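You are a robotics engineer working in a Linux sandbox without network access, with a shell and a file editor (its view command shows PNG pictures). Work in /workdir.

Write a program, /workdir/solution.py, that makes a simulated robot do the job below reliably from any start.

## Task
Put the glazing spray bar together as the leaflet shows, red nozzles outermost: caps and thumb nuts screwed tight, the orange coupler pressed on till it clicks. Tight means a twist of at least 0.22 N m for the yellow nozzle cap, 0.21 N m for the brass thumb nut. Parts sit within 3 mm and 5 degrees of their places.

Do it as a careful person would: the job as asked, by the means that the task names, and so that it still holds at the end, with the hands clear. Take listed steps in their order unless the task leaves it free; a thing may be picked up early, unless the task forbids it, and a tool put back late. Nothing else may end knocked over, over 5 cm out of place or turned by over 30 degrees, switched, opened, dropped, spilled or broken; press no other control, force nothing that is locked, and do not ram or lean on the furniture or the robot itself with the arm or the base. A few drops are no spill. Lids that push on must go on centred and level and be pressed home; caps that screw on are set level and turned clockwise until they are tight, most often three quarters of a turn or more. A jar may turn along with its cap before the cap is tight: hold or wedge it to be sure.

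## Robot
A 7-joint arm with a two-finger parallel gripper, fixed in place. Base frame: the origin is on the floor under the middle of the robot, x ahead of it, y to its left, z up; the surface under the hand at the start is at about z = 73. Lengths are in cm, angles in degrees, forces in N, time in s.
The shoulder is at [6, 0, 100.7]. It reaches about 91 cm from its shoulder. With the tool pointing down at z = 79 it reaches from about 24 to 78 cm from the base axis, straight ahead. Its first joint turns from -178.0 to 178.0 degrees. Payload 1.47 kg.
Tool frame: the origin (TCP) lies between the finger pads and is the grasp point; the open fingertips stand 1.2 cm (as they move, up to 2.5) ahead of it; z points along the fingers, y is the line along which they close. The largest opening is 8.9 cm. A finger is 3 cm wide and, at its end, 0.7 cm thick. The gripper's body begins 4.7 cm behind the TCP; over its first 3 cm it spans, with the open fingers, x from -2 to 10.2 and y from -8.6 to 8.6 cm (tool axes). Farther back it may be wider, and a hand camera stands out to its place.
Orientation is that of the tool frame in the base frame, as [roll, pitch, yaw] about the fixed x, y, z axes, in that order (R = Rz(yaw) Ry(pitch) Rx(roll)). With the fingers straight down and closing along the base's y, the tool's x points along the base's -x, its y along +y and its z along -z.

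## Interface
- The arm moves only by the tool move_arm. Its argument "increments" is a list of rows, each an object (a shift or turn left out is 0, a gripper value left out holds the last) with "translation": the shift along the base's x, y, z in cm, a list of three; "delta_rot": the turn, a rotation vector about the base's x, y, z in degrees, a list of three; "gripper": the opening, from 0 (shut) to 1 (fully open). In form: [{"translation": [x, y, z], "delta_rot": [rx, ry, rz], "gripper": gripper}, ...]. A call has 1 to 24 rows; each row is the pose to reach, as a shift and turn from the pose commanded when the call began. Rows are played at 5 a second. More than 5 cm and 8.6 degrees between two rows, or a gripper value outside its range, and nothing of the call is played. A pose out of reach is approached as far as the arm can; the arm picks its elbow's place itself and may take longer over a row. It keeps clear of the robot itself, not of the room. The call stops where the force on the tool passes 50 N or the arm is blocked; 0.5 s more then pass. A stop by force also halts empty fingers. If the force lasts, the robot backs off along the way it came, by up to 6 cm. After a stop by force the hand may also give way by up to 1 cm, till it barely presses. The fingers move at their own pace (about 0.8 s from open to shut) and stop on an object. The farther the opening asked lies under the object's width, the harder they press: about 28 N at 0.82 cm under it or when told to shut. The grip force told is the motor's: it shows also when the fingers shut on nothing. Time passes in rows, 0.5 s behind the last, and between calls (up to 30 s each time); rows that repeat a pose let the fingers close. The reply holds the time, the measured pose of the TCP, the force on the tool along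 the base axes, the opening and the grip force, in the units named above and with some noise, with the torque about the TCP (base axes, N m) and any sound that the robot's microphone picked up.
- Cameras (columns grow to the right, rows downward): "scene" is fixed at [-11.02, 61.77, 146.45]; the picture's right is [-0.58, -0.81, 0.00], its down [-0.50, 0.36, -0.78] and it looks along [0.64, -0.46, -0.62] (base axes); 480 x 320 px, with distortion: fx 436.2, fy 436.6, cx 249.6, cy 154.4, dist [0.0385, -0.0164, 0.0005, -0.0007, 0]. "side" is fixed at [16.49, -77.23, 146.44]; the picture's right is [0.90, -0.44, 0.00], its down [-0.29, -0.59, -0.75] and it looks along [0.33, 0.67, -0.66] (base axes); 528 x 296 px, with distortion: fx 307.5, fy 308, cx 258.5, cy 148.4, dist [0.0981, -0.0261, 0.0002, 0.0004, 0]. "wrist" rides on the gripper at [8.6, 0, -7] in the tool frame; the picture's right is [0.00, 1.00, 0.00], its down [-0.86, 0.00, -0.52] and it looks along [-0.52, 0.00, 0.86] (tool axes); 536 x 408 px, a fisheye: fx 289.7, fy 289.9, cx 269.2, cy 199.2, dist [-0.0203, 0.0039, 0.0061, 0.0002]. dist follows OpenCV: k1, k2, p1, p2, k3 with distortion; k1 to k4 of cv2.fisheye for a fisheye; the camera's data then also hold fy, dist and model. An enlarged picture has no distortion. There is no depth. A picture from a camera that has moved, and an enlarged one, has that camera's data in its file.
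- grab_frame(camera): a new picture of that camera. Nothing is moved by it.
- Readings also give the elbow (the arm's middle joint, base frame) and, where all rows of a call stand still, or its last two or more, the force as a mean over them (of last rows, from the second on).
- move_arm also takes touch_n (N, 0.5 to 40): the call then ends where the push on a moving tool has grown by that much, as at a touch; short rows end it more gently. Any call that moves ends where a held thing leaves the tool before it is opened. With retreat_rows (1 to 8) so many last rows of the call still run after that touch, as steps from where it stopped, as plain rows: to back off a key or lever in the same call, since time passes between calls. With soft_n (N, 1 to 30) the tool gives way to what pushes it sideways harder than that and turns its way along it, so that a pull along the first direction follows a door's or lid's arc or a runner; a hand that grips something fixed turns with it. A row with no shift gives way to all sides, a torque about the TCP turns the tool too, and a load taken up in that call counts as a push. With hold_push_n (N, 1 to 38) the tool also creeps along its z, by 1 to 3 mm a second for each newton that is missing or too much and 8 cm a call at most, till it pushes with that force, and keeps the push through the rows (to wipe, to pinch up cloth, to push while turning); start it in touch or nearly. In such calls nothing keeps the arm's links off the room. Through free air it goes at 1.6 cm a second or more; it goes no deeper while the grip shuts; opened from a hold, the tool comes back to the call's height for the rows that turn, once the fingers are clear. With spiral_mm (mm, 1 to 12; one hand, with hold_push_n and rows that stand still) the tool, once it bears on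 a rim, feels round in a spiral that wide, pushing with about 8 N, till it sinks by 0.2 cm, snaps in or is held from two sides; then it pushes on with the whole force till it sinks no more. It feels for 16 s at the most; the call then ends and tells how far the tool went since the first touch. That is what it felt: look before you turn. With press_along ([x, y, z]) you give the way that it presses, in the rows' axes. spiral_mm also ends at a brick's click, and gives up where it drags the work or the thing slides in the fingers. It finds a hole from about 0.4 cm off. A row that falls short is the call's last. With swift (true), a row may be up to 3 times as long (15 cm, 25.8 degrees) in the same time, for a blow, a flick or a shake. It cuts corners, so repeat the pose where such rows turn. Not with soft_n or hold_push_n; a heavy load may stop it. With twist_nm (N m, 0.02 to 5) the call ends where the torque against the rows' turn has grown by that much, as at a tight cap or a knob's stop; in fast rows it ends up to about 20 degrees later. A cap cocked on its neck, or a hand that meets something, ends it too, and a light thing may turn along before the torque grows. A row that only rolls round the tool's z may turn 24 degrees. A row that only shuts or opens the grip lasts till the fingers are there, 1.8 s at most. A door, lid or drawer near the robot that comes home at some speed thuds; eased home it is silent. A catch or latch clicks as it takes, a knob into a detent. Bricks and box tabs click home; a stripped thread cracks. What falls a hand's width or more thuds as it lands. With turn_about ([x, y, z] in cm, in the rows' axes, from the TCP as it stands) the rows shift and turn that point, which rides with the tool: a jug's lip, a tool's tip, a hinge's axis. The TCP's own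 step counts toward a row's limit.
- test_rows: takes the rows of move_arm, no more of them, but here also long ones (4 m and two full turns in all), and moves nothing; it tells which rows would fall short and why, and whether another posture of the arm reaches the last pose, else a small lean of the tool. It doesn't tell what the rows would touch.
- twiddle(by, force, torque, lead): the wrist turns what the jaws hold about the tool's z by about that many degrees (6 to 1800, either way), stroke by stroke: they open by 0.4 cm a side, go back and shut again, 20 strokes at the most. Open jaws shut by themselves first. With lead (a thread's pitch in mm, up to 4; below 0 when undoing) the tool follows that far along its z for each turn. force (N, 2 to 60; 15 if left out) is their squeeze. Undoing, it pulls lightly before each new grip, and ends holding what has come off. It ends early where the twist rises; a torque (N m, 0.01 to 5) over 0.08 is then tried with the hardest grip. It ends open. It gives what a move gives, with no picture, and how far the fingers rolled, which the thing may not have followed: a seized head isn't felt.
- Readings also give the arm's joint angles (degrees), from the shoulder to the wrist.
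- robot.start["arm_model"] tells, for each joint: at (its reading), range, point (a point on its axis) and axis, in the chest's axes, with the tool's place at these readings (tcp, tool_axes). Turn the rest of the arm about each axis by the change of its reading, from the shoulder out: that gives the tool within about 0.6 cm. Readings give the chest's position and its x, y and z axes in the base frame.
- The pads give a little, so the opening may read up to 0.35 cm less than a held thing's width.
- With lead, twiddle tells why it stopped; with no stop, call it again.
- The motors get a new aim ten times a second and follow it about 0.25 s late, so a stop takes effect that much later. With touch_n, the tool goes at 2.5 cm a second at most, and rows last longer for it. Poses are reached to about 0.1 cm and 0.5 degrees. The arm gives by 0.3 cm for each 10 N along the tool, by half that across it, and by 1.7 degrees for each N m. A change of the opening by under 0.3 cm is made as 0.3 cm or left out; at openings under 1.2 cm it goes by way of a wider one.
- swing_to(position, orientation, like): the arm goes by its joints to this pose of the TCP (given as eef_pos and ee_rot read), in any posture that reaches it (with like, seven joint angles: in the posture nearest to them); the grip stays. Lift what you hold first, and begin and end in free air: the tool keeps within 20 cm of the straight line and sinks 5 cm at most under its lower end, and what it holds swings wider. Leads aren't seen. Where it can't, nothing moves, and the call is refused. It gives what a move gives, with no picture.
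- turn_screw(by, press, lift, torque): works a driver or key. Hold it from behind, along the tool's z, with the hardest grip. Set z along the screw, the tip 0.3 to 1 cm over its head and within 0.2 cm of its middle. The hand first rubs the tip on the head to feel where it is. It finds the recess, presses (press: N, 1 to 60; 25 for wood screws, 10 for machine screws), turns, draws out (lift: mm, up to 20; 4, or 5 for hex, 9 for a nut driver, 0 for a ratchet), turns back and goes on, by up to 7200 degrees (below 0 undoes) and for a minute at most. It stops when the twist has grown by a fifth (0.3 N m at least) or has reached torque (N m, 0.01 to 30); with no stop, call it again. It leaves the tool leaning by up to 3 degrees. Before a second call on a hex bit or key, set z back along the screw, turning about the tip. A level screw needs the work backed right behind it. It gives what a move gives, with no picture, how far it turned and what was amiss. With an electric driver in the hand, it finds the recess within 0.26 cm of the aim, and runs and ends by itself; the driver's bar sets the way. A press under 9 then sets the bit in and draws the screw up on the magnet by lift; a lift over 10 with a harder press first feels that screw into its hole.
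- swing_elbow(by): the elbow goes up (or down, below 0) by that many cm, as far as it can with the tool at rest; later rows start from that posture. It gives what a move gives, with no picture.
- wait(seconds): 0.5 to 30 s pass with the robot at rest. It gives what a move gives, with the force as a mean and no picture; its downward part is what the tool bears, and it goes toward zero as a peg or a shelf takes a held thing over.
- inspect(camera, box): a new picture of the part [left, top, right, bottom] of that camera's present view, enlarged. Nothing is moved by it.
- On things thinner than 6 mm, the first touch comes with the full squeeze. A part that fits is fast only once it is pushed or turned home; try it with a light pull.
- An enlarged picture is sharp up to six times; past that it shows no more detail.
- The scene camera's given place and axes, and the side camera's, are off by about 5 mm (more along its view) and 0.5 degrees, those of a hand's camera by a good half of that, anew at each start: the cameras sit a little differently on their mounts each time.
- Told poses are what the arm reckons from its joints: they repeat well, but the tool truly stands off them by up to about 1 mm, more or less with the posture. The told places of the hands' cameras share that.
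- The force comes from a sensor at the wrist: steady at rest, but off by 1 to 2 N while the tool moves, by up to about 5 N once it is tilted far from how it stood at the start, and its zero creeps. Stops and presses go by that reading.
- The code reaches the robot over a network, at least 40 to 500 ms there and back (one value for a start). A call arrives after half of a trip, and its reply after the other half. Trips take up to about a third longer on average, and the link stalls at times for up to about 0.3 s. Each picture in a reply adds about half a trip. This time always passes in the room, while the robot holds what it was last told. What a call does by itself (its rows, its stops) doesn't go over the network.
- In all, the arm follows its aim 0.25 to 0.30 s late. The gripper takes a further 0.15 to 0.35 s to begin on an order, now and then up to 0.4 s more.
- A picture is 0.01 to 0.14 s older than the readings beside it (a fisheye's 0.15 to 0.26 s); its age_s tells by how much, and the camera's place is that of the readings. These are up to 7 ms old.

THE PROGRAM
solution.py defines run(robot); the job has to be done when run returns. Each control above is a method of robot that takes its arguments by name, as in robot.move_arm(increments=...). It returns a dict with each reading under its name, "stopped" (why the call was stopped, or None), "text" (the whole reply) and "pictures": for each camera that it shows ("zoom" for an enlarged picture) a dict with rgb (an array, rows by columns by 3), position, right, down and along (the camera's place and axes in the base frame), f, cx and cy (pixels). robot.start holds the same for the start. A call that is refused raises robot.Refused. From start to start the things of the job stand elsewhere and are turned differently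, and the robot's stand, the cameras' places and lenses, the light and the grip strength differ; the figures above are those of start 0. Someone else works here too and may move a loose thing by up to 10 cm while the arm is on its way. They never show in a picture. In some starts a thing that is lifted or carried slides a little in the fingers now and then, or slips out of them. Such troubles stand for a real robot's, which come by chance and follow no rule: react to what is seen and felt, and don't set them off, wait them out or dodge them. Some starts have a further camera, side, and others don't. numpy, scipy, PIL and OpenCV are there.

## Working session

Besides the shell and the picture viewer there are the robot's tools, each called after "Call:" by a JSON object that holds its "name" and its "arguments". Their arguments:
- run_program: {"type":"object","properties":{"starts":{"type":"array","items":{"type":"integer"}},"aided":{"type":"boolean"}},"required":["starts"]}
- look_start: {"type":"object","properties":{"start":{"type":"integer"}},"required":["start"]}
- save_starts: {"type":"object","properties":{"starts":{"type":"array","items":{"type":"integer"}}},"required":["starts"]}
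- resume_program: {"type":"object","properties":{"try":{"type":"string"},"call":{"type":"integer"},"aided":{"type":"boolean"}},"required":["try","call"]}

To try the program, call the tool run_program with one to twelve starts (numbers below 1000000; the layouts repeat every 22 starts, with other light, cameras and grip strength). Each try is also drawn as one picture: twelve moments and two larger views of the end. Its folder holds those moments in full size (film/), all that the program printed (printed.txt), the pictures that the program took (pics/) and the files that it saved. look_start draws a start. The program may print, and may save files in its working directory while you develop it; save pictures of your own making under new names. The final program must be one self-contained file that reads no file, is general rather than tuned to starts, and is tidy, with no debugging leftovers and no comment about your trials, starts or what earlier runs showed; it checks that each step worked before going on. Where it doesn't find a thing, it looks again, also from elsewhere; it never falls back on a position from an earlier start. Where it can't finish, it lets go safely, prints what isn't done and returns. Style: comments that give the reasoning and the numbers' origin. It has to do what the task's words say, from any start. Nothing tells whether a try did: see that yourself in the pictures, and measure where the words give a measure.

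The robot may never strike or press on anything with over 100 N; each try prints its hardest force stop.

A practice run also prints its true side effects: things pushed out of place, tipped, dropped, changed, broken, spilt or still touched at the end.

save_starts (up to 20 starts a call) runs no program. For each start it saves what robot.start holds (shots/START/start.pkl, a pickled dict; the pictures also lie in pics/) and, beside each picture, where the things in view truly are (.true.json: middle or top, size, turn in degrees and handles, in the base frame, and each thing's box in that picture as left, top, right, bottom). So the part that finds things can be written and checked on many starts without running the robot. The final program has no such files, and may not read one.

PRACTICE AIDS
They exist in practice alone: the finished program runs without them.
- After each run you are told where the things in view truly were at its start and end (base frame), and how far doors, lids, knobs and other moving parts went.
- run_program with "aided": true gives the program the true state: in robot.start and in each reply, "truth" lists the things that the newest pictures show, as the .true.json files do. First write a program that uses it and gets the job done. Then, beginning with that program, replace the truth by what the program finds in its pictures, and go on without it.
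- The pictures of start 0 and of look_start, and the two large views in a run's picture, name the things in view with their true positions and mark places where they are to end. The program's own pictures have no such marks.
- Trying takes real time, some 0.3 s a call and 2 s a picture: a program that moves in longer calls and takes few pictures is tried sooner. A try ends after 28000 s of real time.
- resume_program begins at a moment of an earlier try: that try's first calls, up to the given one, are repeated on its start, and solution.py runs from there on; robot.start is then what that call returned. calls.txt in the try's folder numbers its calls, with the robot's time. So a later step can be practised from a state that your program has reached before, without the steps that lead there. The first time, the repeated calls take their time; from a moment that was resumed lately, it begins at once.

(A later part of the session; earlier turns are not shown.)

```bash
cd /workdir && cat src/s8_plan.py
```

```text
# ---------------------------------------------------------------- choosing grasps and places

PAD_HALF = 1.5
# Leaning farther, the camera (32 degrees) or the hand's body (-62) would meet the table.
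LEANS = range(-62, 33, 2)
ALL_ROUND = list(product(range(0, 360, 15), (0, -15, 15, -30, 30, -45, -60)))


def backed_off(pose, share=1.0):
    """The pose from which the hand looks at a part and closes in on it."""
    return pose.shifted(share * (2.5 * UP - 3.0 * pose.axis))


class Grasp:
    """The tool's pose round a part of this width. Unless the part can go straight to its
    seat, it is put down again with the hand at lean_after, from drop cm over the table."""

    def __init__(self, pose, width, merit=0.0, lean_after=None, drop=0.0):
        self.pose, self.width, self.merit = pose, width, merit
        self.lean_after, self.drop = lean_after, drop
        self.opening = width + 1.1 if width else 0.0


def corner_grasp(place, axes, lean, width):
    """The pose of a leaning hand whose pads reach round the point 9 mm over place with
    their lower corners, so that the point is as far from the tip as from the side."""
    side = np.sign(lean)
    corner = place + 0.9 * side * np.tan(np.radians(45 - abs(lean))) * level(heading(axes[:, 0]))
    return Pose(corner - axes @ [PAD_HALF * side, 0, fingertip(width)], axes)


def upright_grasps(part, lean):
    """Along the part's axis, or leaning, which adds reach and needs less room."""
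    kind, width = part.kind, 2 * part.kind.girth
    for yaw in range(0, 360, 15):
        axes = swing(UP, part.pose.axis) @ hand_axes(yaw, lean)
        pose = corner_grasp(part.pose.at(kind.tips), axes, lean, width)
        # With the fingers along the cover's length, the camera sees both of its holes.
        merit = 0.5 * abs(axes[:, 1] @ part.pose.R[:, 1]) if kind is COVER else 0.0
        yield Grasp(pose, width, merit, lean or None)


def turning_grasps(part, rest):
    """Across a toppled part, such that a change of the hand's lean brings it to the tilt rest."""
    kind, pose, width = part.kind, part.pose, 2 * part.kind.radius
    change, floor = pose.tilt - rest, pose.p[2] - kind.foot_height(pose.tilt)
    if pose.tilt > 168:
        ways = [(yaw, side) for yaw in range(0, 360, 30) for side in (1, -1)]
    else:
        ways = [(heading(pose.axis), 1), (heading(pose.axis) + 180, -1)]
    # Where the part meets the pad: along its band, across the pad, and back from the tip.
    low, high = kind.band[0] + 0.15, kind.band[1] - 0.15
    along, x, depth = (a.ravel() for a in np.meshgrid(
        np.linspace(low, high, 5), np.linspace(-1.15, 1.15, 24), np.linspace(0.25, 1.0, 7)))

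    def corner_height(lean, tilt):
        sine, cosine = np.sin(np.radians(lean)), np.cos(np.radians(lean))
        return (kind.foot_height(tilt) + along * np.cos(np.radians(tilt))
                - PAD_HALF * abs(sine) + x * sine - depth * cosine)

    for yaw, side in ways:
        for lean in LEANS[::1 if change > 75 else 3]:
            after = lean - side * change
            if not LEANS[0] <= after <= LEANS[-1]:
                continue
            drop = np.maximum(0.25 - corner_height(after, rest), 0)
            merit = np.minimum(depth, PAD_HALF - np.abs(x)) - drop - 0.1 * np.abs(along - (low + high) / 2)
            # A part that is to stand may fall no more than 3 mm; one that is to lie, 15.
            merit[(corner_height(lean, pose.tilt) < 0.25) | (drop > (0.3 if rest < 60 else 1.5))] = -9
            i = merit.argmax()
            if merit[i] > -9:
                axes = hand_axes(yaw, lean)
                tool = Pose(pose.at(along[i]) - axes @ [x[i], 0, fingertip(width) - depth[i]], axes)
                yield Grasp(tool, width, merit[i] - 0.004 * (abs(lean) + abs(after)), after, drop[i])


def pinching_grasps(part):
    """From any side and with any bit of the pads, to fetch a part from a tight place. The pads
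    go just so low that, less a rim of 3 mm, they span what lies between them to within 1.5 mm."""
    skin = part.skin - part.middle
    for yaw, lean in ALL_ROUND:
        axes = hand_axes(yaw, lean)
        x, y, z = (skin @ axes)[np.argsort(skin @ axes[:, 2])].T
        # Squeezed aslant, the part turns in the fingers.
        slant = abs(np.sin(2 * np.radians(angle_between(axes[:, 1], part.pose.axis))))
        for aside in (0.0, -0.6, 0.6, -1.2, 1.2):
            between, well_in = (np.abs(x - aside) < PAD_HALF - rim for rim in (0.0, 0.3))
            spanned = np.maximum.accumulate(y[well_in]) - np.minimum.accumulate(y[well_in])
            depths = z[well_in][spanned > np.ptp(y[between]) - 0.15]
            if len(depths):
                place = [aside, (y.min() + y.max()) / 2, depths[0] + 0.5 - fingertip(np.ptp(y))]
                merit = -0.01 * abs(lean) - 0.2 * abs(aside) - 0.4 * slant * (1 + abs(aside))
                yield Grasp(Pose(part.middle + axes @ place, axes), np.ptp(y), merit, lean)


def pressing_grasps(part):
    """With the shut fingertips on the part's top, to drag it to where the fingers go round it."""
    top = part.skin[part.skin[:, 2] > part.skin[:, 2].max() - 0.03].mean(0)
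    for yaw, lean in ALL_ROUND:
        axes = hand_axes(yaw, lean)
        for x, y in product([PAD_HALF * np.sign(lean)] if lean else (0.0, -1.1, 1.1), (0.0, -0.4, 0.4)):
            pose = Pose(top - axes @ [x, y, fingertip(0)], axes)
            yield Grasp(pose, 0.0, -0.01 * abs(lean) - 0.2 * abs(x) - 0.5 * abs(y))


class Planner:
    """Picks, among possible poses of the hand, those that the arm reaches with room to spare."""

    def __init__(self, arm):
        self.arm, self.room, self.kinematics = arm, arm.room, arm.kinematics
        self.setbacks, self.failed = 0, []

    def whim(self, angle):
        """A cost that grows with each setback and points another way, so that no choice is made twice."""
        return 0.12 * min(self.setbacks, 4) * (1 + np.cos(np.radians(angle - 137.5 * self.setbacks)))

    def leeway(self, pose, outline, solids, need=0.0):
        """The least gap on the way in to this pose, up to 1.2 cm; -1 if it isn't over need."""
        gap = 1.2 if pose.outer(outline)[:, 2].min() > self.room.z + 0.1 else -1.0
        for share in (0, 0.25, 0.55, 1):
            if gap > need:
                gap = min(gap, distances(backed_off(pose, share).outer(outline), solids).min())
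        for share in (1, 0):
            joints = self.kinematics.solve(backed_off(pose, share)) if gap > need else None
            gap = -1.0 if joints is None else min(gap, self.arm.links_gap(joints))
        return gap if gap > need else -1.0

    def effort(self, pose):
        """A small cost for rolling the hand far, and for ending near the wrist's limit."""
        roll = self.kinematics.roll(pose)
        return (0.0015 * abs(roll - self.kinematics.roll(self.arm.pose)) + 0.001 * max(abs(roll) - 120, 0)
                + self.whim(pose.yaw))

    def best_grasp(self, grasps, part, need):
        """The roomiest and easiest of these grasps that isn't like one that has failed."""
        solids = [solid for solid in self.room.solids([part]) if distances(part.middle[None], [solid]) < 22]
        best = -9.0, None
        for grasp in grasps:
            merit = grasp.merit - self.effort(grasp.pose)
            if merit + 1.2 < best[0] or any(np.linalg.norm(pose.p - grasp.pose.p) < 1.5
                                            and turn_between(pose, grasp.pose) < 35 for pose in self.failed):
                continue
            # Where it is tight, the fingers open less wide.
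            for narrower in (0.0, 0.55) if grasp.width else (0.0,):
                opening = grasp.opening - narrower
                gap = self.leeway(grasp.pose, hand_points(opening), solids, need)
                if gap > need and gap + merit - narrower > best[0]:
                    best = gap + merit - narrower, copy(grasp)
                    best[1].opening = opening
                if gap > 0.1:
                    break
        return best[1]

    def gaining_grasp(self, part, need=0.1):
        """A grasp with which the part goes to its seat, or is put down more upright."""
        if part.pose.tilt < 30:
            return self.best_grasp(upright_grasps(part, 0), part, need)
        for rest in part.kind.rests:
            if rest < part.pose.tilt - 25:
                grasp = self.best_grasp(turning_grasps(part, rest), part, need)
                if grasp:
                    return grasp
        return None

    def fetching_grasp(self, part, need=0.1):
        """A grasp that just moves the part, as it lies, to where there is more room."""
        if part.pose.tilt < 30:
            families = [chain(*(upright_grasps(part, lean) for lean in leans))
                        for leans in ((-12, 12), (-20, 20), (-28, 28), (-38, 32), (-48,), (-58,))]
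        else:
            families = [turning_grasps(part, part.pose.tilt)]
        if part.kind is not COVER:
            families.append(pinching_grasps(part))
        return next(filter(None, (self.best_grasp(family, part, need) for family in families)), None)

    def grasp(self, part, need=0.1):
        return self.gaining_grasp(part, need) or self.fetching_grasp(part, need)

    def pressing_grasp(self, part):
        """A grasp to drag the part with, unless it may be standing in a hole."""
        if part.pose.tilt < 30 and self.room.support(part.middle):
            return None
        return self.best_grasp(pressing_grasps(part), part, 0.1)

    def drag(self, part):
        """The level shift that takes the pressed part into the open and keeps the hand clear."""
        solids, hand = self.room.solids([part]), self.arm.pose.outer(hand_points(0))
        # A part that lies on something doesn't count that as in its way.
        skin = part.skin[part.skin[:, 2] > part.skin[:, 2].min() + 0.6][::4]

        def merit(shift):
            gaps = [min(distances(skin + share * shift, solids).min(), 2.0)
                    + 3 * min(distances(hand + share * shift, solids).min(), 0.3) for share in (0.2, 0.5, 1)]
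            return sum(gaps) - 9 * (not self.room.on_table(part.middle + shift, 4))

        return max((4.0 * level(angle) for angle in range(0, 360, 15)), key=merit)

    def viewpoint(self, point, roll=None):
        """A pose from which the camera has a close and steep view of the point."""
        solids, outline = self.room.solids(), self.arm.outline(self.arm.opening)
        bearing = self.kinematics.bearing(point)
        roll = self.kinematics.roll(self.arm.pose) if roll is None else roll
        for distance, lean in product((8, 13, 20), (0, -20, 20, -38)):
            for turned in sorted(range(-150, 151, 30), key=lambda r: abs(r - roll)):
                axes = hand_axes(bearing + turned, lean)
                pose = Pose(point - axes @ [2, 0, distance], axes)
                joints = self.kinematics.solve(pose) if self.arm.sees(point, pose) else None
                if joints is not None and self.arm.gap(joints, outline, solids) > 2:
                    return pose
        raise NoWay("no place to look from")

    def free_spots(self, near):
        """Bare places on the table within easy reach: the roomiest and nearest first."""
        room = self.room
        x, y = room.table_half - 9
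        spots = room.table.outer(lattice((-x, x), (-y, y), (0, 0), 3.0))
        reach = np.linalg.norm((spots - room.shoulder)[:, :2], axis=1)
        spots = spots[(reach > 38) & (reach < 62)]
        gaps = distances(spots + UP, room.solids())
        merit = np.minimum(gaps, 8) - 0.05 * np.linalg.norm(spots - near, axis=1)
        kept = []
        for i in np.argsort(5 * self.whim(9 * spots[:, 0] + 7 * spots[:, 1]) - merit):
            if gaps[i] > 3 and all(across(spots[i], spot) > 6 for spot in kept):
                kept.append(spots[i])
        return kept[:12]

    def put_down(self, lean, drop):
        """The tool's pose that sets the held part on the table, ready for its next grasp."""
        arm, kind = self.arm, self.arm.held.kind
        solids, outline, second_best = self.room.solids(), hand_points(arm.opening + 1.1), None
        for spot in self.free_spots(arm.pose.p):
            poses = []
            for yaw in range(0, 360, 20):
                part = Pose(np.zeros(3), hand_axes(yaw, lean)) * arm.hold
                shift = spot - part.at(kind.height / 2)
                shift[2] = spot[2] + drop + kind.foot_height(part.tilt) - part.p[2]
                pose = Pose(shift, hand_axes(yaw, lean))
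                # A fingertip that would be the lowest thing lets the part fall that much farther.
                poses.append(pose.shifted(UP * max(0, spot[2] + 0.2 - pose.outer(outline)[:, 2].min())))
            for pose in sorted(poses, key=self.effort):
                if self.leeway(pose, outline, solids, 1.0) > 0:
                    second_best = second_best or pose
                    if self.gaining_grasp(Part(kind, pose * arm.hold)):
                        return pose
        if not second_best:
            raise Setback("no free place on the table")
        return second_best

    def free_rolls(self, point, opening):
        """The longest run of rolls in which the hand, fingers down at point, is clear."""
        bearing, runs = self.kinematics.bearing(point), [[]]
        for roll in range(-135, 136, 15):
            pose = Pose(point, hand_axes(bearing + roll))
            if self.leeway(pose, hand_points(opening), self.room.tall_solids(), 0.8) > 0:
                runs[-1].append(roll)
            else:
                runs.append([])
        run = max(runs, key=len)
        if len(run) < 3:
            raise Setback("no room for the hand at the bar")
        return run
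```

```bash
cd /workdir && sed -n 1,330p src/s9_job.py
```

```text
# ---------------------------------------------------------------- the job

# The task gives the table's height roughly; it is felt exactly before anything is touched.
TABLE_ABOUT = 73.0
# Of a shape's edges, a right fit finds 0.7 to 0.9 in the picture, or from 0.45 up where
# something hides it in part. A wrong one stays under about 0.4.
SEEN, SURE = 0.45, 0.62
# The task asks for 0.22 and 0.21 N m. The pads slip from about 0.4 on.
TIGHT = 0.30
# A cap takes three turns and a nut six; nine are allowed. A row may turn by 8.6 degrees.
MOST_TURNING, ROW_TURN = 9 * 360, 8.4
# A part that binds within so many degrees has crossed its thread.
COCKED = 540
# So many setbacks in a row on one part, and the job is given up.
PATIENCE = 12


class Job:
    def __init__(self, robot):
        self.kinematics = Kinematics(robot.start)
        self.room = Room(self.kinematics.shoulder)
        self.arm = Arm(robot, self.room, self.kinematics)
        self.planner = Planner(self.arm)
        self.first_views = [View(picture) for picture in robot.start["pictures"].values()]
        self.sights, self.surveys = [], 0
        self.calibrated = self.bar_measured = False
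        self.misses, self.grasp = [], None

    # ------------------------------------------------------------ looking

    def sweep(self):
        """Pictures from over the table, there and back. Each new sweep takes another line."""
        arm, room = self.arm, self.room
        inset, height, shift = ((20, 36, 0), (34, 33, 9), (12, 31, -9))[self.surveys % 3]
        self.surveys += 1
        if arm.opening < FULL_OPENING - 0.3:
            arm.travel(self.planner.viewpoint(np.append(arm.pose.p[:2], room.z + 16)))
            arm.grip(FULL_OPENING)
        side = 1 if self.kinematics.roll(arm.pose) > 0 else -1
        stops = shift + np.linspace(-1, 1, 4) * (room.table_half[1] - 23)
        stops = stops[::1 if room.table.inner(arm.pose.p)[1] < 0 else -1]
        self.sights = []
        for way in (1, -1):
            for y in stops[::way]:
                place = room.table.outer([inset - room.table_half[0], y, height])
                # This high, the hand points straight down from 33 to 56 cm off the first joint.
                reach = across(place, room.shoulder)
                place += level(self.kinematics.bearing(place)) * (np.clip(reach, 33, 56) - reach)
                with suppress(NoWay):
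                    arm.travel(Pose(place, hand_axes(room.table.yaw + 90 * side * way)))
                    self.sights.append((arm.frame(), arm.pose))
        if len(self.sights) < 4:
            raise Setback("the table couldn't be looked over")

    def read_sweep(self):
        """Find the big things first, then the small ones on what is left of the pictures."""
        room = self.room
        for view, tool in self.sights:
            view.camera = tool * self.arm.mount
        room.tone = table_tone([view for view, _ in self.sights])
        chart = Chart(room, self.sights)
        (leaflet_merit, leaflet), (tray_merit, tray), (bar_merit, bar) = chart.leaflet(), chart.tray(), chart.bar()
        room.leaflet = leaflet if leaflet_merit > 0.55 else room.leaflet
        room.tray = tray if tray_merit > 0.55 else room.tray
        if bar_merit < 0.35:
            raise Setback("the bar wasn't found")
        if not room.bar or across(bar.p, room.bar.p) > 1 or abs(wrap(bar.yaw - room.bar.yaw)) > 3:
            room.bar, self.bar_measured = bar, False
        known = room.low_solids() + [solid for part in room.fitted for solid in part.solids()]
        room.loose = []
        if not any(part.kind is COVER for part in room.fitted):
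            merit, cover = Chart(room, self.sights, known, room.leaflet).cover()
            if merit > 0.35:
                room.loose.append(Part(COVER, cover, False))
                known += room.loose[0].solids()
        spots = Chart(room, self.sights, known, room.leaflet).spots()
        # Places that came to nothing before are tried later.
        spots.sort(key=lambda spot: -spot[0] * 0.6 ** sum(across(spot[2], place) < 2 for place in self.misses))
        room.loose += [room.guess(kind, place) for _, kind, place in spots]
        room.forget_fitted()

    def feel_table(self):
        arm, room = self.arm, self.room
        spots = self.planner.free_spots(room.bar.p)
        if not spots:
            raise Setback("no free place on the table")
        roll = np.clip(self.kinematics.roll(arm.pose), -120, 120)
        arm.travel(Pose(spots[0] + 7 * UP, hand_axes(self.kinematics.bearing(spots[0]) + roll)))
        arm.grip(2.0)
        arm.line(arm.pose.shifted(-3 * UP), touch_n=3)
        if not arm.stopped and arm.line(arm.pose.shifted(-3.5 * UP), 0.2, touch_n=2):
            raise Setback("the table wasn't felt")
        arm.rest()
        rise = UP * (arm.pose.p[2] - fingertip(arm.opening) - room.z)
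        arm.line(arm.pose.shifted(6 * UP))
        arm.grip(FULL_OPENING)
        room.table, room.bar = room.table.shifted(rise), room.bar.shifted(rise)

    def calibrate(self):
        """Correct the hand camera's told place, which is 3 mm and 0.3 degrees off: seen from
        many sides, the black seal ring on the housing has to stay in one place."""
        arm, room = self.arm, self.room
        ring, sights = room.bar * Pose(HOUSING_TOP * UP), []
        side = 1 if self.kinematics.roll(arm.pose) > 0 else -1
        # The hand's roll and lean, and where the ring then is in the tool frame.
        for roll, lean, place in ((140, 0, (3, 0, 16)), (140, 0, (0, 0, 7)), (140, 0, (7, 0, 7)),
                                  (140, 0, (2, 7, 7)), (140, 0, (2, -7, 7)), (90, -25, (0, 0, 7)),
                                  (90, 20, (0, 0, 8)), (45, 0, (0, 0, 7)), (-45, 0, (0, 0, 7)),
                                  (-140, 0, (0, 0, 7))):
            axes = hand_axes(self.kinematics.bearing(ring.p) + roll * side, lean)
            with suppress(NoWay):
                arm.travel(Pose(ring.p - axes @ place, axes), 1.5)
                view = arm.zoom(ring.p, 3.2 if sights else 4.5)
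                found, merit = fit(view, HOUSING, ring, 1.0 if sights else 2.2, rise=0.6)
                if merit > 0.6:
                    sights.append((arm.pose, view.camera.inner(found.p)))
                    ring = Pose(found.p)
        if len(sights) < 5:
            raise Setback("the housing's ring wasn't seen")

        def misfit(x):
            mount = arm.mount * Pose(x[:3], turn(x[3:6]))
            scatter = np.ravel([(tool * mount).outer(seen) - x[6:] for tool, seen in sights])
            return np.r_[scatter / 0.04, x[:6] / 0.3, (x[8] - room.z - HOUSING_TOP) / 0.07]

        x = least_squares(misfit, np.r_[np.zeros(6), ring.p]).x
        if np.abs(misfit(x)).max() > 6:
            raise Setback("the looks at the ring disagree")
        arm.mount = arm.mount * Pose(x[:3], turn(x[3:6]))
        room.bar = Pose(np.append(x[6:8], room.z), room.bar.R)
        self.calibrated = True

    def measure_bar(self):
        """The bar's exact place and heading, from whatever is topmost at its two ends."""
        room, ends = self.room, []
        for x in (0.0, PORTS_ALONG[-1]):
            stack = [seat for seat in room.seats if across(seat.home.p, [x, 0]) < 1]
            fitted = [seat for seat in stack if seat.done and seat.kind is not FILTER]
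            shape, pose = (fitted[-1].kind.mark, fitted[-1].home) if fitted else (stack[0].mark, stack[0].mark_at)
            pose = room.bar * pose
            self.arm.travel(self.planner.viewpoint(pose.at(shape.height)))
            view = self.arm.zoom(pose.at(shape.height / 2), shape.radius + 2.2)
            found, merit = fit(view, shape, pose, 1.8, screens=self.screens(pose))
            if merit < SEEN and not self.bar_measured:
                raise Setback("the bar isn't as expected")
            # A fallen part may hide the end, and a difference within the parts' play is no
            # sign of a move either.
            play = 0.35 if fitted and fitted[-1].kind in (STRAINER, RED, GREEN) else 0.15
            same = self.bar_measured and (merit < SEEN or across(found.p, pose.p) < play)
            ends.append(pose.p if same else found.p)
        if abs(across(*ends) - PORTS_ALONG[-1]) > 0.4:
            raise Setback("the bar isn't as expected")
        room.bar = flat(np.append(ends[0][:2], room.z), heading(ends[1] - ends[0]))
        self.bar_measured = True

    def screens(self, pose):
        """The parts that may hide from the camera some of what has this pose."""
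        screens = [(part.kind.shape, part.pose) for part in self.room.fitted
                   if across(part.pose.p, pose.p) < 7 and part.middle[2] > pose.p[2]
                   and np.linalg.norm(part.pose.p - pose.p) > 0.3]
        if self.arm.held:
            screens.append((self.arm.held.kind.shape, self.arm.pose * self.arm.hold))
        return screens

    def survey(self):
        room = self.room
        if not room.table:
            room.table, room.table_half = find_table(self.first_views, TABLE_ABOUT, room.shoulder)
        self.sweep()
        if not self.calibrated:
            views = [view for view, _ in self.sights]
            room.table, room.table_half = find_table(views, room.z, room.shoulder)
            self.read_sweep()
            self.feel_table()
            self.calibrate()
        self.read_sweep()
        self.measure_bar()
        if self.planner.setbacks % 4 == 3 and not room.seats[0].done:
            # Grey on grey, a filter that fell on or beside the housing doesn't show on the chart.
            for x, y in product((0, -3.4, 3.4), (-1.7, 1.7, -5.1, 5.1)):
                if self.look_at(room.guess(FILTER, room.bar.outer([x, y, HOUSING_TOP])), (0,)):
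                    break

    def look_at(self, part, rolls=(None, 100, -100)):
        """Examine a loose part with the hand at these rolls (None: from where it is), as long as
        there is doubt. Tells whether the part is there."""
        arm, looks = self.arm, []
        for roll in rolls:
            with suppress(NoWay):
                if roll is not None or not arm.sees(part.middle, arm.pose):
                    arm.travel(self.planner.viewpoint(part.middle, roll))
                view = arm.zoom(part.middle, 9.0 if part.kind is COVER else 3.6 - 0.8 * part.examined)
                looks.append(examine(view, part, self.room))
                merit, kind, pose = max(looks, key=lambda look: look[0])
                # A doubtful fit counts once another look agrees with it.
                agreeing = sum(other > SEEN and np.linalg.norm(where.p - pose.p) < 0.5 for other, _, where in looks)
                if merit > SURE or agreeing > 1:
                    part.kind, part.pose, part.examined = kind, pose, True
                    self.room.note(part)
                    return True
        return False

    def look_at_held(self):
        """Measure how the part sits in the fingers, where it may have slid; tells if that worked."""
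        arm, kind = self.arm, self.arm.held.kind
        arm.rest()
        expected = arm.pose * arm.hold
        view = arm.zoom(expected.at(kind.height / 2), 8.0 if kind is COVER else kind.radius + 1.2)
        spread = [0.2, 0.05, 0.3, 1, 4, 3 if kind is COVER else 0]
        found = []
        # It may have slid either way, or rolled along the pads; each fit reaches about 2 mm.
        for sunk, rolled in product((0.0, -0.3, 0.3, 0.6, 0.9), (0.0, -0.25, 0.25)):
            guess = expected.shifted(rolled * arm.pose.R[:, 0] - sunk * UP)
            found.append(refine(view, kind.shape, guess, spread, axes=arm.pose.R, reaches=(14, 9, 5, 3, 2, 2)))
        pose, merit = max(found, key=lambda result: result[1])
        if merit > SEEN:
            arm.hold = arm.pose.inverse() * pose
        return merit > SEEN

    def look_at_seat(self, seat):
        """The pose of the part on this seat, seen from up to three sides; None if it isn't there."""
        arm, kind, home = self.arm, seat.kind, self.room.bar * seat.home
        top = home.at(kind.height)
        for roll in (None, 60, -60):
            if roll or np.linalg.norm(top - arm.pose.p) > 9:
                arm.travel(self.planner.viewpoint(top, roll))
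            view = arm.zoom(home.at(kind.height * 0.7), kind.radius + 1.3)
            screens = self.screens(home)
            pose, merit = max((fit(view, kind.mark, home.shifted(high * UP), 0.4, 0.25, 3, screens)
                               for high in (0.0, 0.6, 1.3)), key=lambda result: result[1])
            if merit > SEEN and colour_share(view, colour_masks(view, self.room.tone), kind, pose) > 0.15:
                return pose
        return None

    def check(self, seat):
        """Look whether the part sits where it should; the task allows 3 mm and 5 degrees.
        A part that was felt or heard to go fast can't have left, even if glare hides it."""
        pose, home = self.look_at_seat(seat), self.room.bar * seat.home
        if pose:
            # It can't be lower than its seat, and the camera's range is good to 2 mm only.
            sits = across(pose.p, home.p) < 0.35 and -0.45 < pose.p[2] - home.p[2] < 0.3 and pose.tilt < 5
            seat.done = sits and seat.fast == seat.fastens
        else:
            seat.done = seat.fast
        self.room.forget_fitted()
        return pose

    # ------------------------------------------------------------ taking and leaving parts

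    def choose_grasp(self, part):
        """A grasp that keeps 1 mm clear, else one that is worth a gentle try, else a drag.
        Where a grasp has just failed, the drag comes first."""
        room, planner = self.room, self.planner
        failures = sum(across(pose.p, part.middle) < 4 for pose in planner.failed)
        grasp = part.examined and failures % 2 and planner.pressing_grasp(part) or planner.grasp(part)
        if grasp or not part.examined:
            return grasp
        # What seems to be in the way may be smaller than was allowed for, or a mere reflection.
        for other in [other for other in room.loose if across(other.middle, part.middle) < 6]:
            if other in room.loose and not other.examined and not self.look_at(other, (0, 120)):
                room.loose.remove(other)
        room.note(part)
        return (planner.grasp(part) or planner.grasp(part, -0.2) or planner.pressing_grasp(part)
                or planner.grasp(part, -0.5))

    def close_in(self, part, kind):
        """Examine the part from ever better places, till the hand hovers over its grasp.
        Returns None if it is of another kind, or if there is no grasp."""
        arm = self.arm
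        for looks in range(4):
            grasp = self.choose_grasp(part)
            if looks and not grasp:
                break
            hover = backed_off(grasp.pose) if grasp else self.planner.viewpoint(part.middle)
            if looks and np.linalg.norm(hover.p - arm.pose.p) < 1.5 and turn_between(hover, arm.pose) < 16:
                break
            if grasp:
                arm.open_to(min(arm.opening, grasp.opening))
            arm.travel(hover)
            if looks == 3 or looks and not (grasp.width and arm.sees(part.middle, arm.pose)):
                break
            if grasp:
                arm.open_to(grasp.opening)
            if not self.look_at(part):
                self.misses.append(part.middle)
                raise Setback(f"the {kind.name} isn't where it was")
            if part.kind is not kind:
                return None
        return grasp

    def reach_in(self, grasp, beyond=0.0):
        """From the hover to the grasp's pose, or that far under it, gently; tells how far off it ended."""
        arm = self.arm
        arm.open_to(grasp.opening)
        if arm.line(backed_off(grasp.pose, 0.7), touch_n=4):
            arm.line(grasp.pose.shifted(-beyond * UP), 0.4, touch_n=3)
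        return np.linalg.norm(arm.pose.p - grasp.pose.p)

    def grab(self, part, grasp):
        """Take hold of the part and lift it; tells whether it came."""
        arm = self.arm
        self.planner.failed.append(grasp.pose)
        if self.reach_in(grasp) > 0.3:
            raise Setback(f"the fingers met something on their way to the {part.kind.name}")
        arm.grip(0)
        # A part that is only to be put down again may turn in the fingers.
        if arm.opening < 0.7 or abs(arm.opening - grasp.width) > (0.45 if grasp.lean_after is None else 1.3):
            raise Setback(f"the fingers missed the {part.kind.name}")
        self.room.loose.remove(part)
        self.grasp = grasp
        arm.held, arm.held_width, arm.hold = part, arm.opening, arm.pose.inverse() * part.pose
        # The fingers have centred it between them.
        arm.hold.p[1] -= arm.hold.at(part.kind.height / 2)[1]
        lifted = self.lift()
        if lifted:
            self.planner.failed.pop()
        return lifted

    def drag(self, part, grasp):
        """Press the shut fingertips on the part, with some 6 N, and draw it into the open."""
        arm = self.arm
        self.planner.failed.append(grasp.pose)
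        if self.reach_in(grasp, 0.3) > 0.7:
            raise Setback(f"the fingers met something on their way to the {part.kind.name}")
        shift = self.planner.drag(part)
        arm.line(arm.pose.shifted(-0.12 * UP))
        arm.line(arm.pose.shifted(shift), 0.3, touch_n=12)
        arm.line(backed_off(arm.pose), 1.0, touch_n=10)
```

```bash
cd /workdir && sed -n 331,620p src/s9_job.py
```

```text
        arm.grip(2 * part.kind.radius + 2)
        # A part that rolls goes half as far as the fingers, one that slides all the way.
        part.pose, part.examined = part.pose.shifted(0.75 * shift), False

    def lift(self):
        """Up, gently at first: a part that is fast to the bar mustn't take the bar along.
        From under the flange, the way out is the way in."""
        arm = self.arm
        way = unit(backed_off(arm.pose).p - arm.pose.p) if across(arm.pose.p, self.room.bar.p) < 10 else UP
        return arm.line(arm.pose.shifted(1.0 * way), 0.25, touch_n=6) and arm.line(
            arm.pose.shifted(4.0 * way), 0.5, touch_n=6)

    def let_go(self):
        arm = self.arm
        part, arm.held = arm.held, None
        if part:
            part.pose = arm.pose * arm.hold
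        away, wider = backed_off(arm.pose), 1.1 if arm.squeeze > 3 else 0.0
        for _ in range(3):
            if wider:
                arm.grip(arm.opening + wider)
            if arm.line(away, 1.0, touch_n=8):
                break
            # A finger has caught on something.
            wider = 0.8
        return part

    def put_down(self):
        """Set the held part on a free place of the table, in the way that its grasp was meant for."""
        arm = self.arm
        self.look_at_held()
        pose = self.planner.put_down(self.grasp.lean_after or 0, self.grasp.drop)
        arm.travel(pose.shifted(4.5 * UP))
        if arm.line(pose.shifted(1.5 * UP), touch_n=3):
            arm.line(pose.shifted(-0.1 * UP), 0.2, touch_n=2)
        self.room.note(self.let_go())

    def pick_up(self, kind):
        """End with a part of this kind held upright along the tool's axis; tells whether it is
        lifted, which it isn't if it is stuck."""
        passed = []
        for _ in range(12):
            # From afar, brass nuts and yellow caps look alike.
            part = next((part for part in self.room.loose if part not in passed and (
                part.kind is kind or not part.examined and part.kind.colour == kind.colour == "yellow")), None)
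            if not part:
                break
            try:
                grasp = self.close_in(part, kind)
            except NoWay:
                grasp = None
            if not grasp:
                passed.append(part)
            elif not grasp.width:
                self.drag(part, grasp)
            else:
                lifted = self.grab(part, grasp)
                if grasp.lean_after is None or not lifted:
                    return lifted
                self.put_down()
        raise Setback(f"no {kind.name} was found that could be picked up")

    # ------------------------------------------------------------ fitting parts

    def hover(self, seat, rolls):
        """Carry the part to over its seat, with the hand at one of these rolls."""
        arm, kind, home = self.arm, seat.kind, self.room.bar * seat.home
        bearing = self.kinematics.bearing(home.p)
        if kind is COVER:
            yaws = arm.pose.yaw + home.yaw - (arm.pose * arm.hold).yaw + np.array([0, 180])
            yaw = min(yaws, key=lambda y: abs(wrap(y - bearing) - np.mean(rolls)))
        elif seat.thread or kind is STRAINER:
            # Screwing starts from this end. The arm's errors repeat for the same posture, so
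            # what is learnt about a port with the strainer then holds for the cap.
            yaw = bearing + rolls[-1]
        else:
            yaw = bearing + np.clip(self.kinematics.roll(arm.pose), rolls[0], rolls[-1])
        axes = hand_axes(yaw)
        # A little back from the seat, the held part doesn't hide it from the camera.
        foot = np.append(home.p[:2], self.room.z + seat.mouth + 3.0) - kind.radius * level(yaw)
        arm.travel(Pose(foot - axes @ arm.hold.p, axes))

    def aim(self, seat):
        """The part's home as seen from here. Seat and held part are measured with the same
        camera from nearly the same pose, so that the arm's and the camera's errors cancel."""
        expected = self.room.bar * seat.mark_at
        view = self.arm.zoom(expected.at(seat.mark.height / 2), seat.mark.radius + 1.1)
        mark, merit = fit(view, seat.mark, expected, 0.45, rise=0.1, screens=self.screens(expected))
        shift = mark.p - expected.p
        if merit < SEEN or across(mark.p, expected.p) > 0.45:
            if seat.under:
                # Something may have knocked that part off; it is checked again.
                seat.under.done = False
            raise Setback(f"the {seat.kind.name}'s seat isn't as expected")
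        if seat.kind is STRAINER:
            seat.port_error = shift
        elif seat.kind is CAP:
            # The nozzle hides the port, and has 2 mm of play on it.
            shift = seat.under.under.port_error
        return (self.room.bar * seat.home).shifted(shift)

    def tool_for(self, home):
        """The tool's pose that has the held part at home, upright, and the cover's holes on the studs."""
        arm = self.arm
        if not self.look_at_held() or angle_between(arm.hold.axis, -UP) > 10:
            raise Setback(f"the {arm.held.kind.name} doesn't sit in the fingers as it should")
        held = arm.pose * arm.hold
        spin = swing(held.axis, UP)
        if arm.held.kind is COVER:
            spin = turn(UP * wrap(2 * (home.yaw - held.yaw)) / 2) @ spin
        axes = spin @ arm.pose.R
        return Pose(home.p - axes @ arm.hold.p, axes)

    def sink(self, seat, goal):
        """Straight down by feel; returns how far over the start of its fastening the part stopped."""
        arm, depth = self.arm, seat.mouth - seat.home.p[2] - seat.thread
        # A part may rub or tug on its way in. Once on the chamfer it gets 10 N, well inside 20.
        # The filter rubs all the way, so it is pushed on till it bears.
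        beyond, near = (0.5, -0.4) if seat.kind is FILTER else (0.2, 0.15)
        for touch, inside in ((3, 0.0), (10, 0.35), (20, depth)):
            arm.line(goal.shifted(-beyond * UP), 0.2, touch_n=touch)
            arm.rest()
            short = arm.pose.p[2] - goal.p[2]
            if seat.kind is COUPLER or not near < short < depth - inside:
                break
        return short

    def lower(self, seat, home):
        """Bring the part down onto its seat. If it meets a rim, feel round for the way in."""
        arm, home = self.arm, home.shifted(seat.thread * UP)
        over = UP * (seat.mouth - seat.home.p[2] - seat.thread + 0.5)
        arm.line(self.tool_for(home).shifted(over), 1.0, touch_n=4)
        goal = self.tool_for(home)
        for _ in range(2):
            if across((arm.pose * arm.hold).p, home.p) < 0.05 and turn_between(arm.pose, goal) < 0.8:
                break
            arm.line(goal.shifted(over))
            arm.rest()
        for angle in (0, 180, 90, 270, 45, 225, 135, 315, None):
            short = self.sink(seat, goal)
            # The coupler's catch holds it 2 mm high till it is pressed.
            if short < (0.55 if seat.kind is COUPLER else 0.25):
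                return
            if angle is not None:
                goal = self.tool_for(home).shifted(0.14 * level(angle))
                arm.line(arm.pose.shifted(0.3 * UP))
                arm.line(goal.shifted(UP * (short + 0.3)))
        raise Setback(f"the {seat.kind.name} didn't go in")

    def stroke(self, angle, **guards):
        """Roll the hand about the upright; clockwise from above is below zero. Returns how far it went."""
        arm, count = self.arm, int(np.ceil(abs(angle) / ROW_TURN))
        before = arm.pose.yaw
        arm.rows([{"delta_rot": [0.0, 0.0, angle * (i + 1) / count]} for i in range(count)], **guards)
        return angle + wrap(arm.pose.yaw - before - angle)

    def tighten(self, zero):
        """Degree by degree, till the twist read at rest is enough. Where the pads ride over a rib
        of the knurl it sags for up to 30 degrees; only if it stays away is the part still running."""
        arm, slack = self.arm, 0
        for _ in range(45):
            twist = arm.torque[2] - zero
            slack = slack + 1 if twist < 0.08 else 0
            if twist >= TIGHT or slack > 12:
                break
            self.stroke(-1.0)
        return arm.torque[2] - zero >= TIGHT

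    def screw(self, seat, rolls):
        """Turn the held part clockwise, stroke by stroke, till it is felt to come tight.
        Returns how far it turned."""
        arm, kind, turned = self.arm, seat.kind, 0.0
        axis, zero, width = (arm.pose * arm.hold).p, arm.torque[2], arm.held_width
        # Each new grip is taken as if the part were half way down.
        axis[2] = self.room.z + seat.home.p[2] + seat.thread / 2 + kind.tips + fingertip(width)
        # A light push starts the thread. From here on the part belongs to the bar and isn't lifted.
        first = {"hold_push_n": 4, "turn_about": [*(axis - arm.pose.p)[:2].tolist(), 0.0]}
        arm.held = None
        while turned < MOST_TURNING:
            before, room_left = arm.pose, self.kinematics.roll(arm.pose) - rolls[0] - 20
            angle = self.stroke(-np.clip(room_left, 10, 24 * ROW_TURN), twist_nm=0.14, **first)
            turned -= angle
            if abs(arm.opening - width) > 0.35:
                raise Setback(f"the {kind.name} got away while it was screwed on")
            if (arm.stopped or arm.torque[2] - zero > 0.12) and self.tighten(zero):
                return turned
            # The thread is stiffer than the arm, so a long stroke shows where its axis truly is.
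            if angle < -90:
                axis[:2] = pivot(before, arm.pose)
            arm.grip(width + 1.0)
            self.stroke(np.clip(rolls[-1] - self.kinematics.roll(arm.pose), 1, 24 * ROW_TURN))
            arm.line(Pose(axis, hand_axes(arm.pose.yaw)))
            zero, first = arm.torque[2], {}
            arm.grip(0)
        raise Setback(f"the {kind.name} didn't come tight")

    def press(self):
        """Push down, some 2 N harder at each step, till the coupler is heard to click. That takes
        up to 35 N; the arm stops at 50. The arm bends sideways under such a load (0.15 mm a
        newton), which each step makes up for, so that the push stays straight."""
        arm, clicked = self.arm, False
        zero, asked = arm.force, arm.pose.p
        for _ in range(36):
            push = arm.force - zero
            if clicked or push[2] > 43 or arm.stopped:
                break
            step = np.append(0.012 * push[:2], -0.12)
            arm.rows([{"translation": step.tolist()}] * 2)
            asked = asked + step
            clicked = any(sound in arm.text for sound in ("snap", "click"))
        if not arm.stopped:
            # What the arm was asked for and couldn't do, it would do as soon as it is free.
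            arm.rows([{"translation": (arm.pose.p - asked - 0.15 * UP).tolist()}] * 2)
        if not clicked:
            raise Setback("the coupler didn't click")

    def fit_part(self, seat):
        arm, kind = self.arm, seat.kind
        # After a setback the part may be on its seat already, rightly or wrongly.
        pose = seat.begun and self.check(seat)
        if seat.done:
            return
        if pose:
            self.room.note(Part(kind, pose))
        lifted = self.pick_up(kind)
        home = self.room.bar * seat.home
        rolls = self.planner.free_rolls(home.at(arm.hold.p[2]), arm.held_width + 1.1)
        if lifted:
            seat.begun, seat.fast = True, False
            self.hover(seat, rolls)
            self.lower(seat, self.aim(seat))
        elif across(arm.pose.p, home.p) > 0.6:
            raise Setback(f"the {kind.name} is stuck")
        if kind is COUPLER:
            self.press()
        elif seat.thread and self.screw(seat, rolls) < COCKED and lifted:
            arm.read(arm.robot.twiddle(by=-COCKED - 90, force=30, lead=-1))
            raise Setback(f"the {kind.name} went on askew")
        seat.fast = seat.fastens
        self.let_go()
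        self.check(seat)
        if not seat.done:
            raise Setback(f"the {kind.name} doesn't sit right")

    # ------------------------------------------------------------ the whole

    def clear_hand(self):
        """Whatever a setback left behind: end with the hand empty and over everything low."""
        arm = self.arm
        if arm.held and self.lift():
            self.put_down()
        elif arm.held or self.room.table and arm.pose.p[2] < self.room.z + 16:
            self.let_go()

    def work(self):
        """Fit part after part. After any setback, look the whole table over again."""
        setbacks, lost = 0, True
        for _ in range(80):
            seat = next((seat for seat in self.room.seats if not seat.done), None)
            if not seat or setbacks > PATIENCE:
                break
            self.planner.setbacks = setbacks
            try:
                if lost:
                    self.clear_hand()
                    self.survey()
                    lost = False
                self.fit_part(seat)
                setbacks = 0
            except (Setback, self.arm.robot.Refused) as why:
                print(f"Setback: {why}.")
                setbacks, lost = setbacks + 1, True

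    def withdraw(self):
        arm = self.arm
        with suppress(Setback, arm.robot.Refused):
            self.clear_hand()
        arm.line(arm.pose.shifted(6 * UP), touch_n=6)


def run(robot):
    job = Job(robot)
    job.work()
    job.withdraw()
    undone = [seat.kind.name for seat in job.room.seats if not seat.done]
    print("Not done: " + ", ".join(undone) + "." if undone else "The spray bar is put together.")
```

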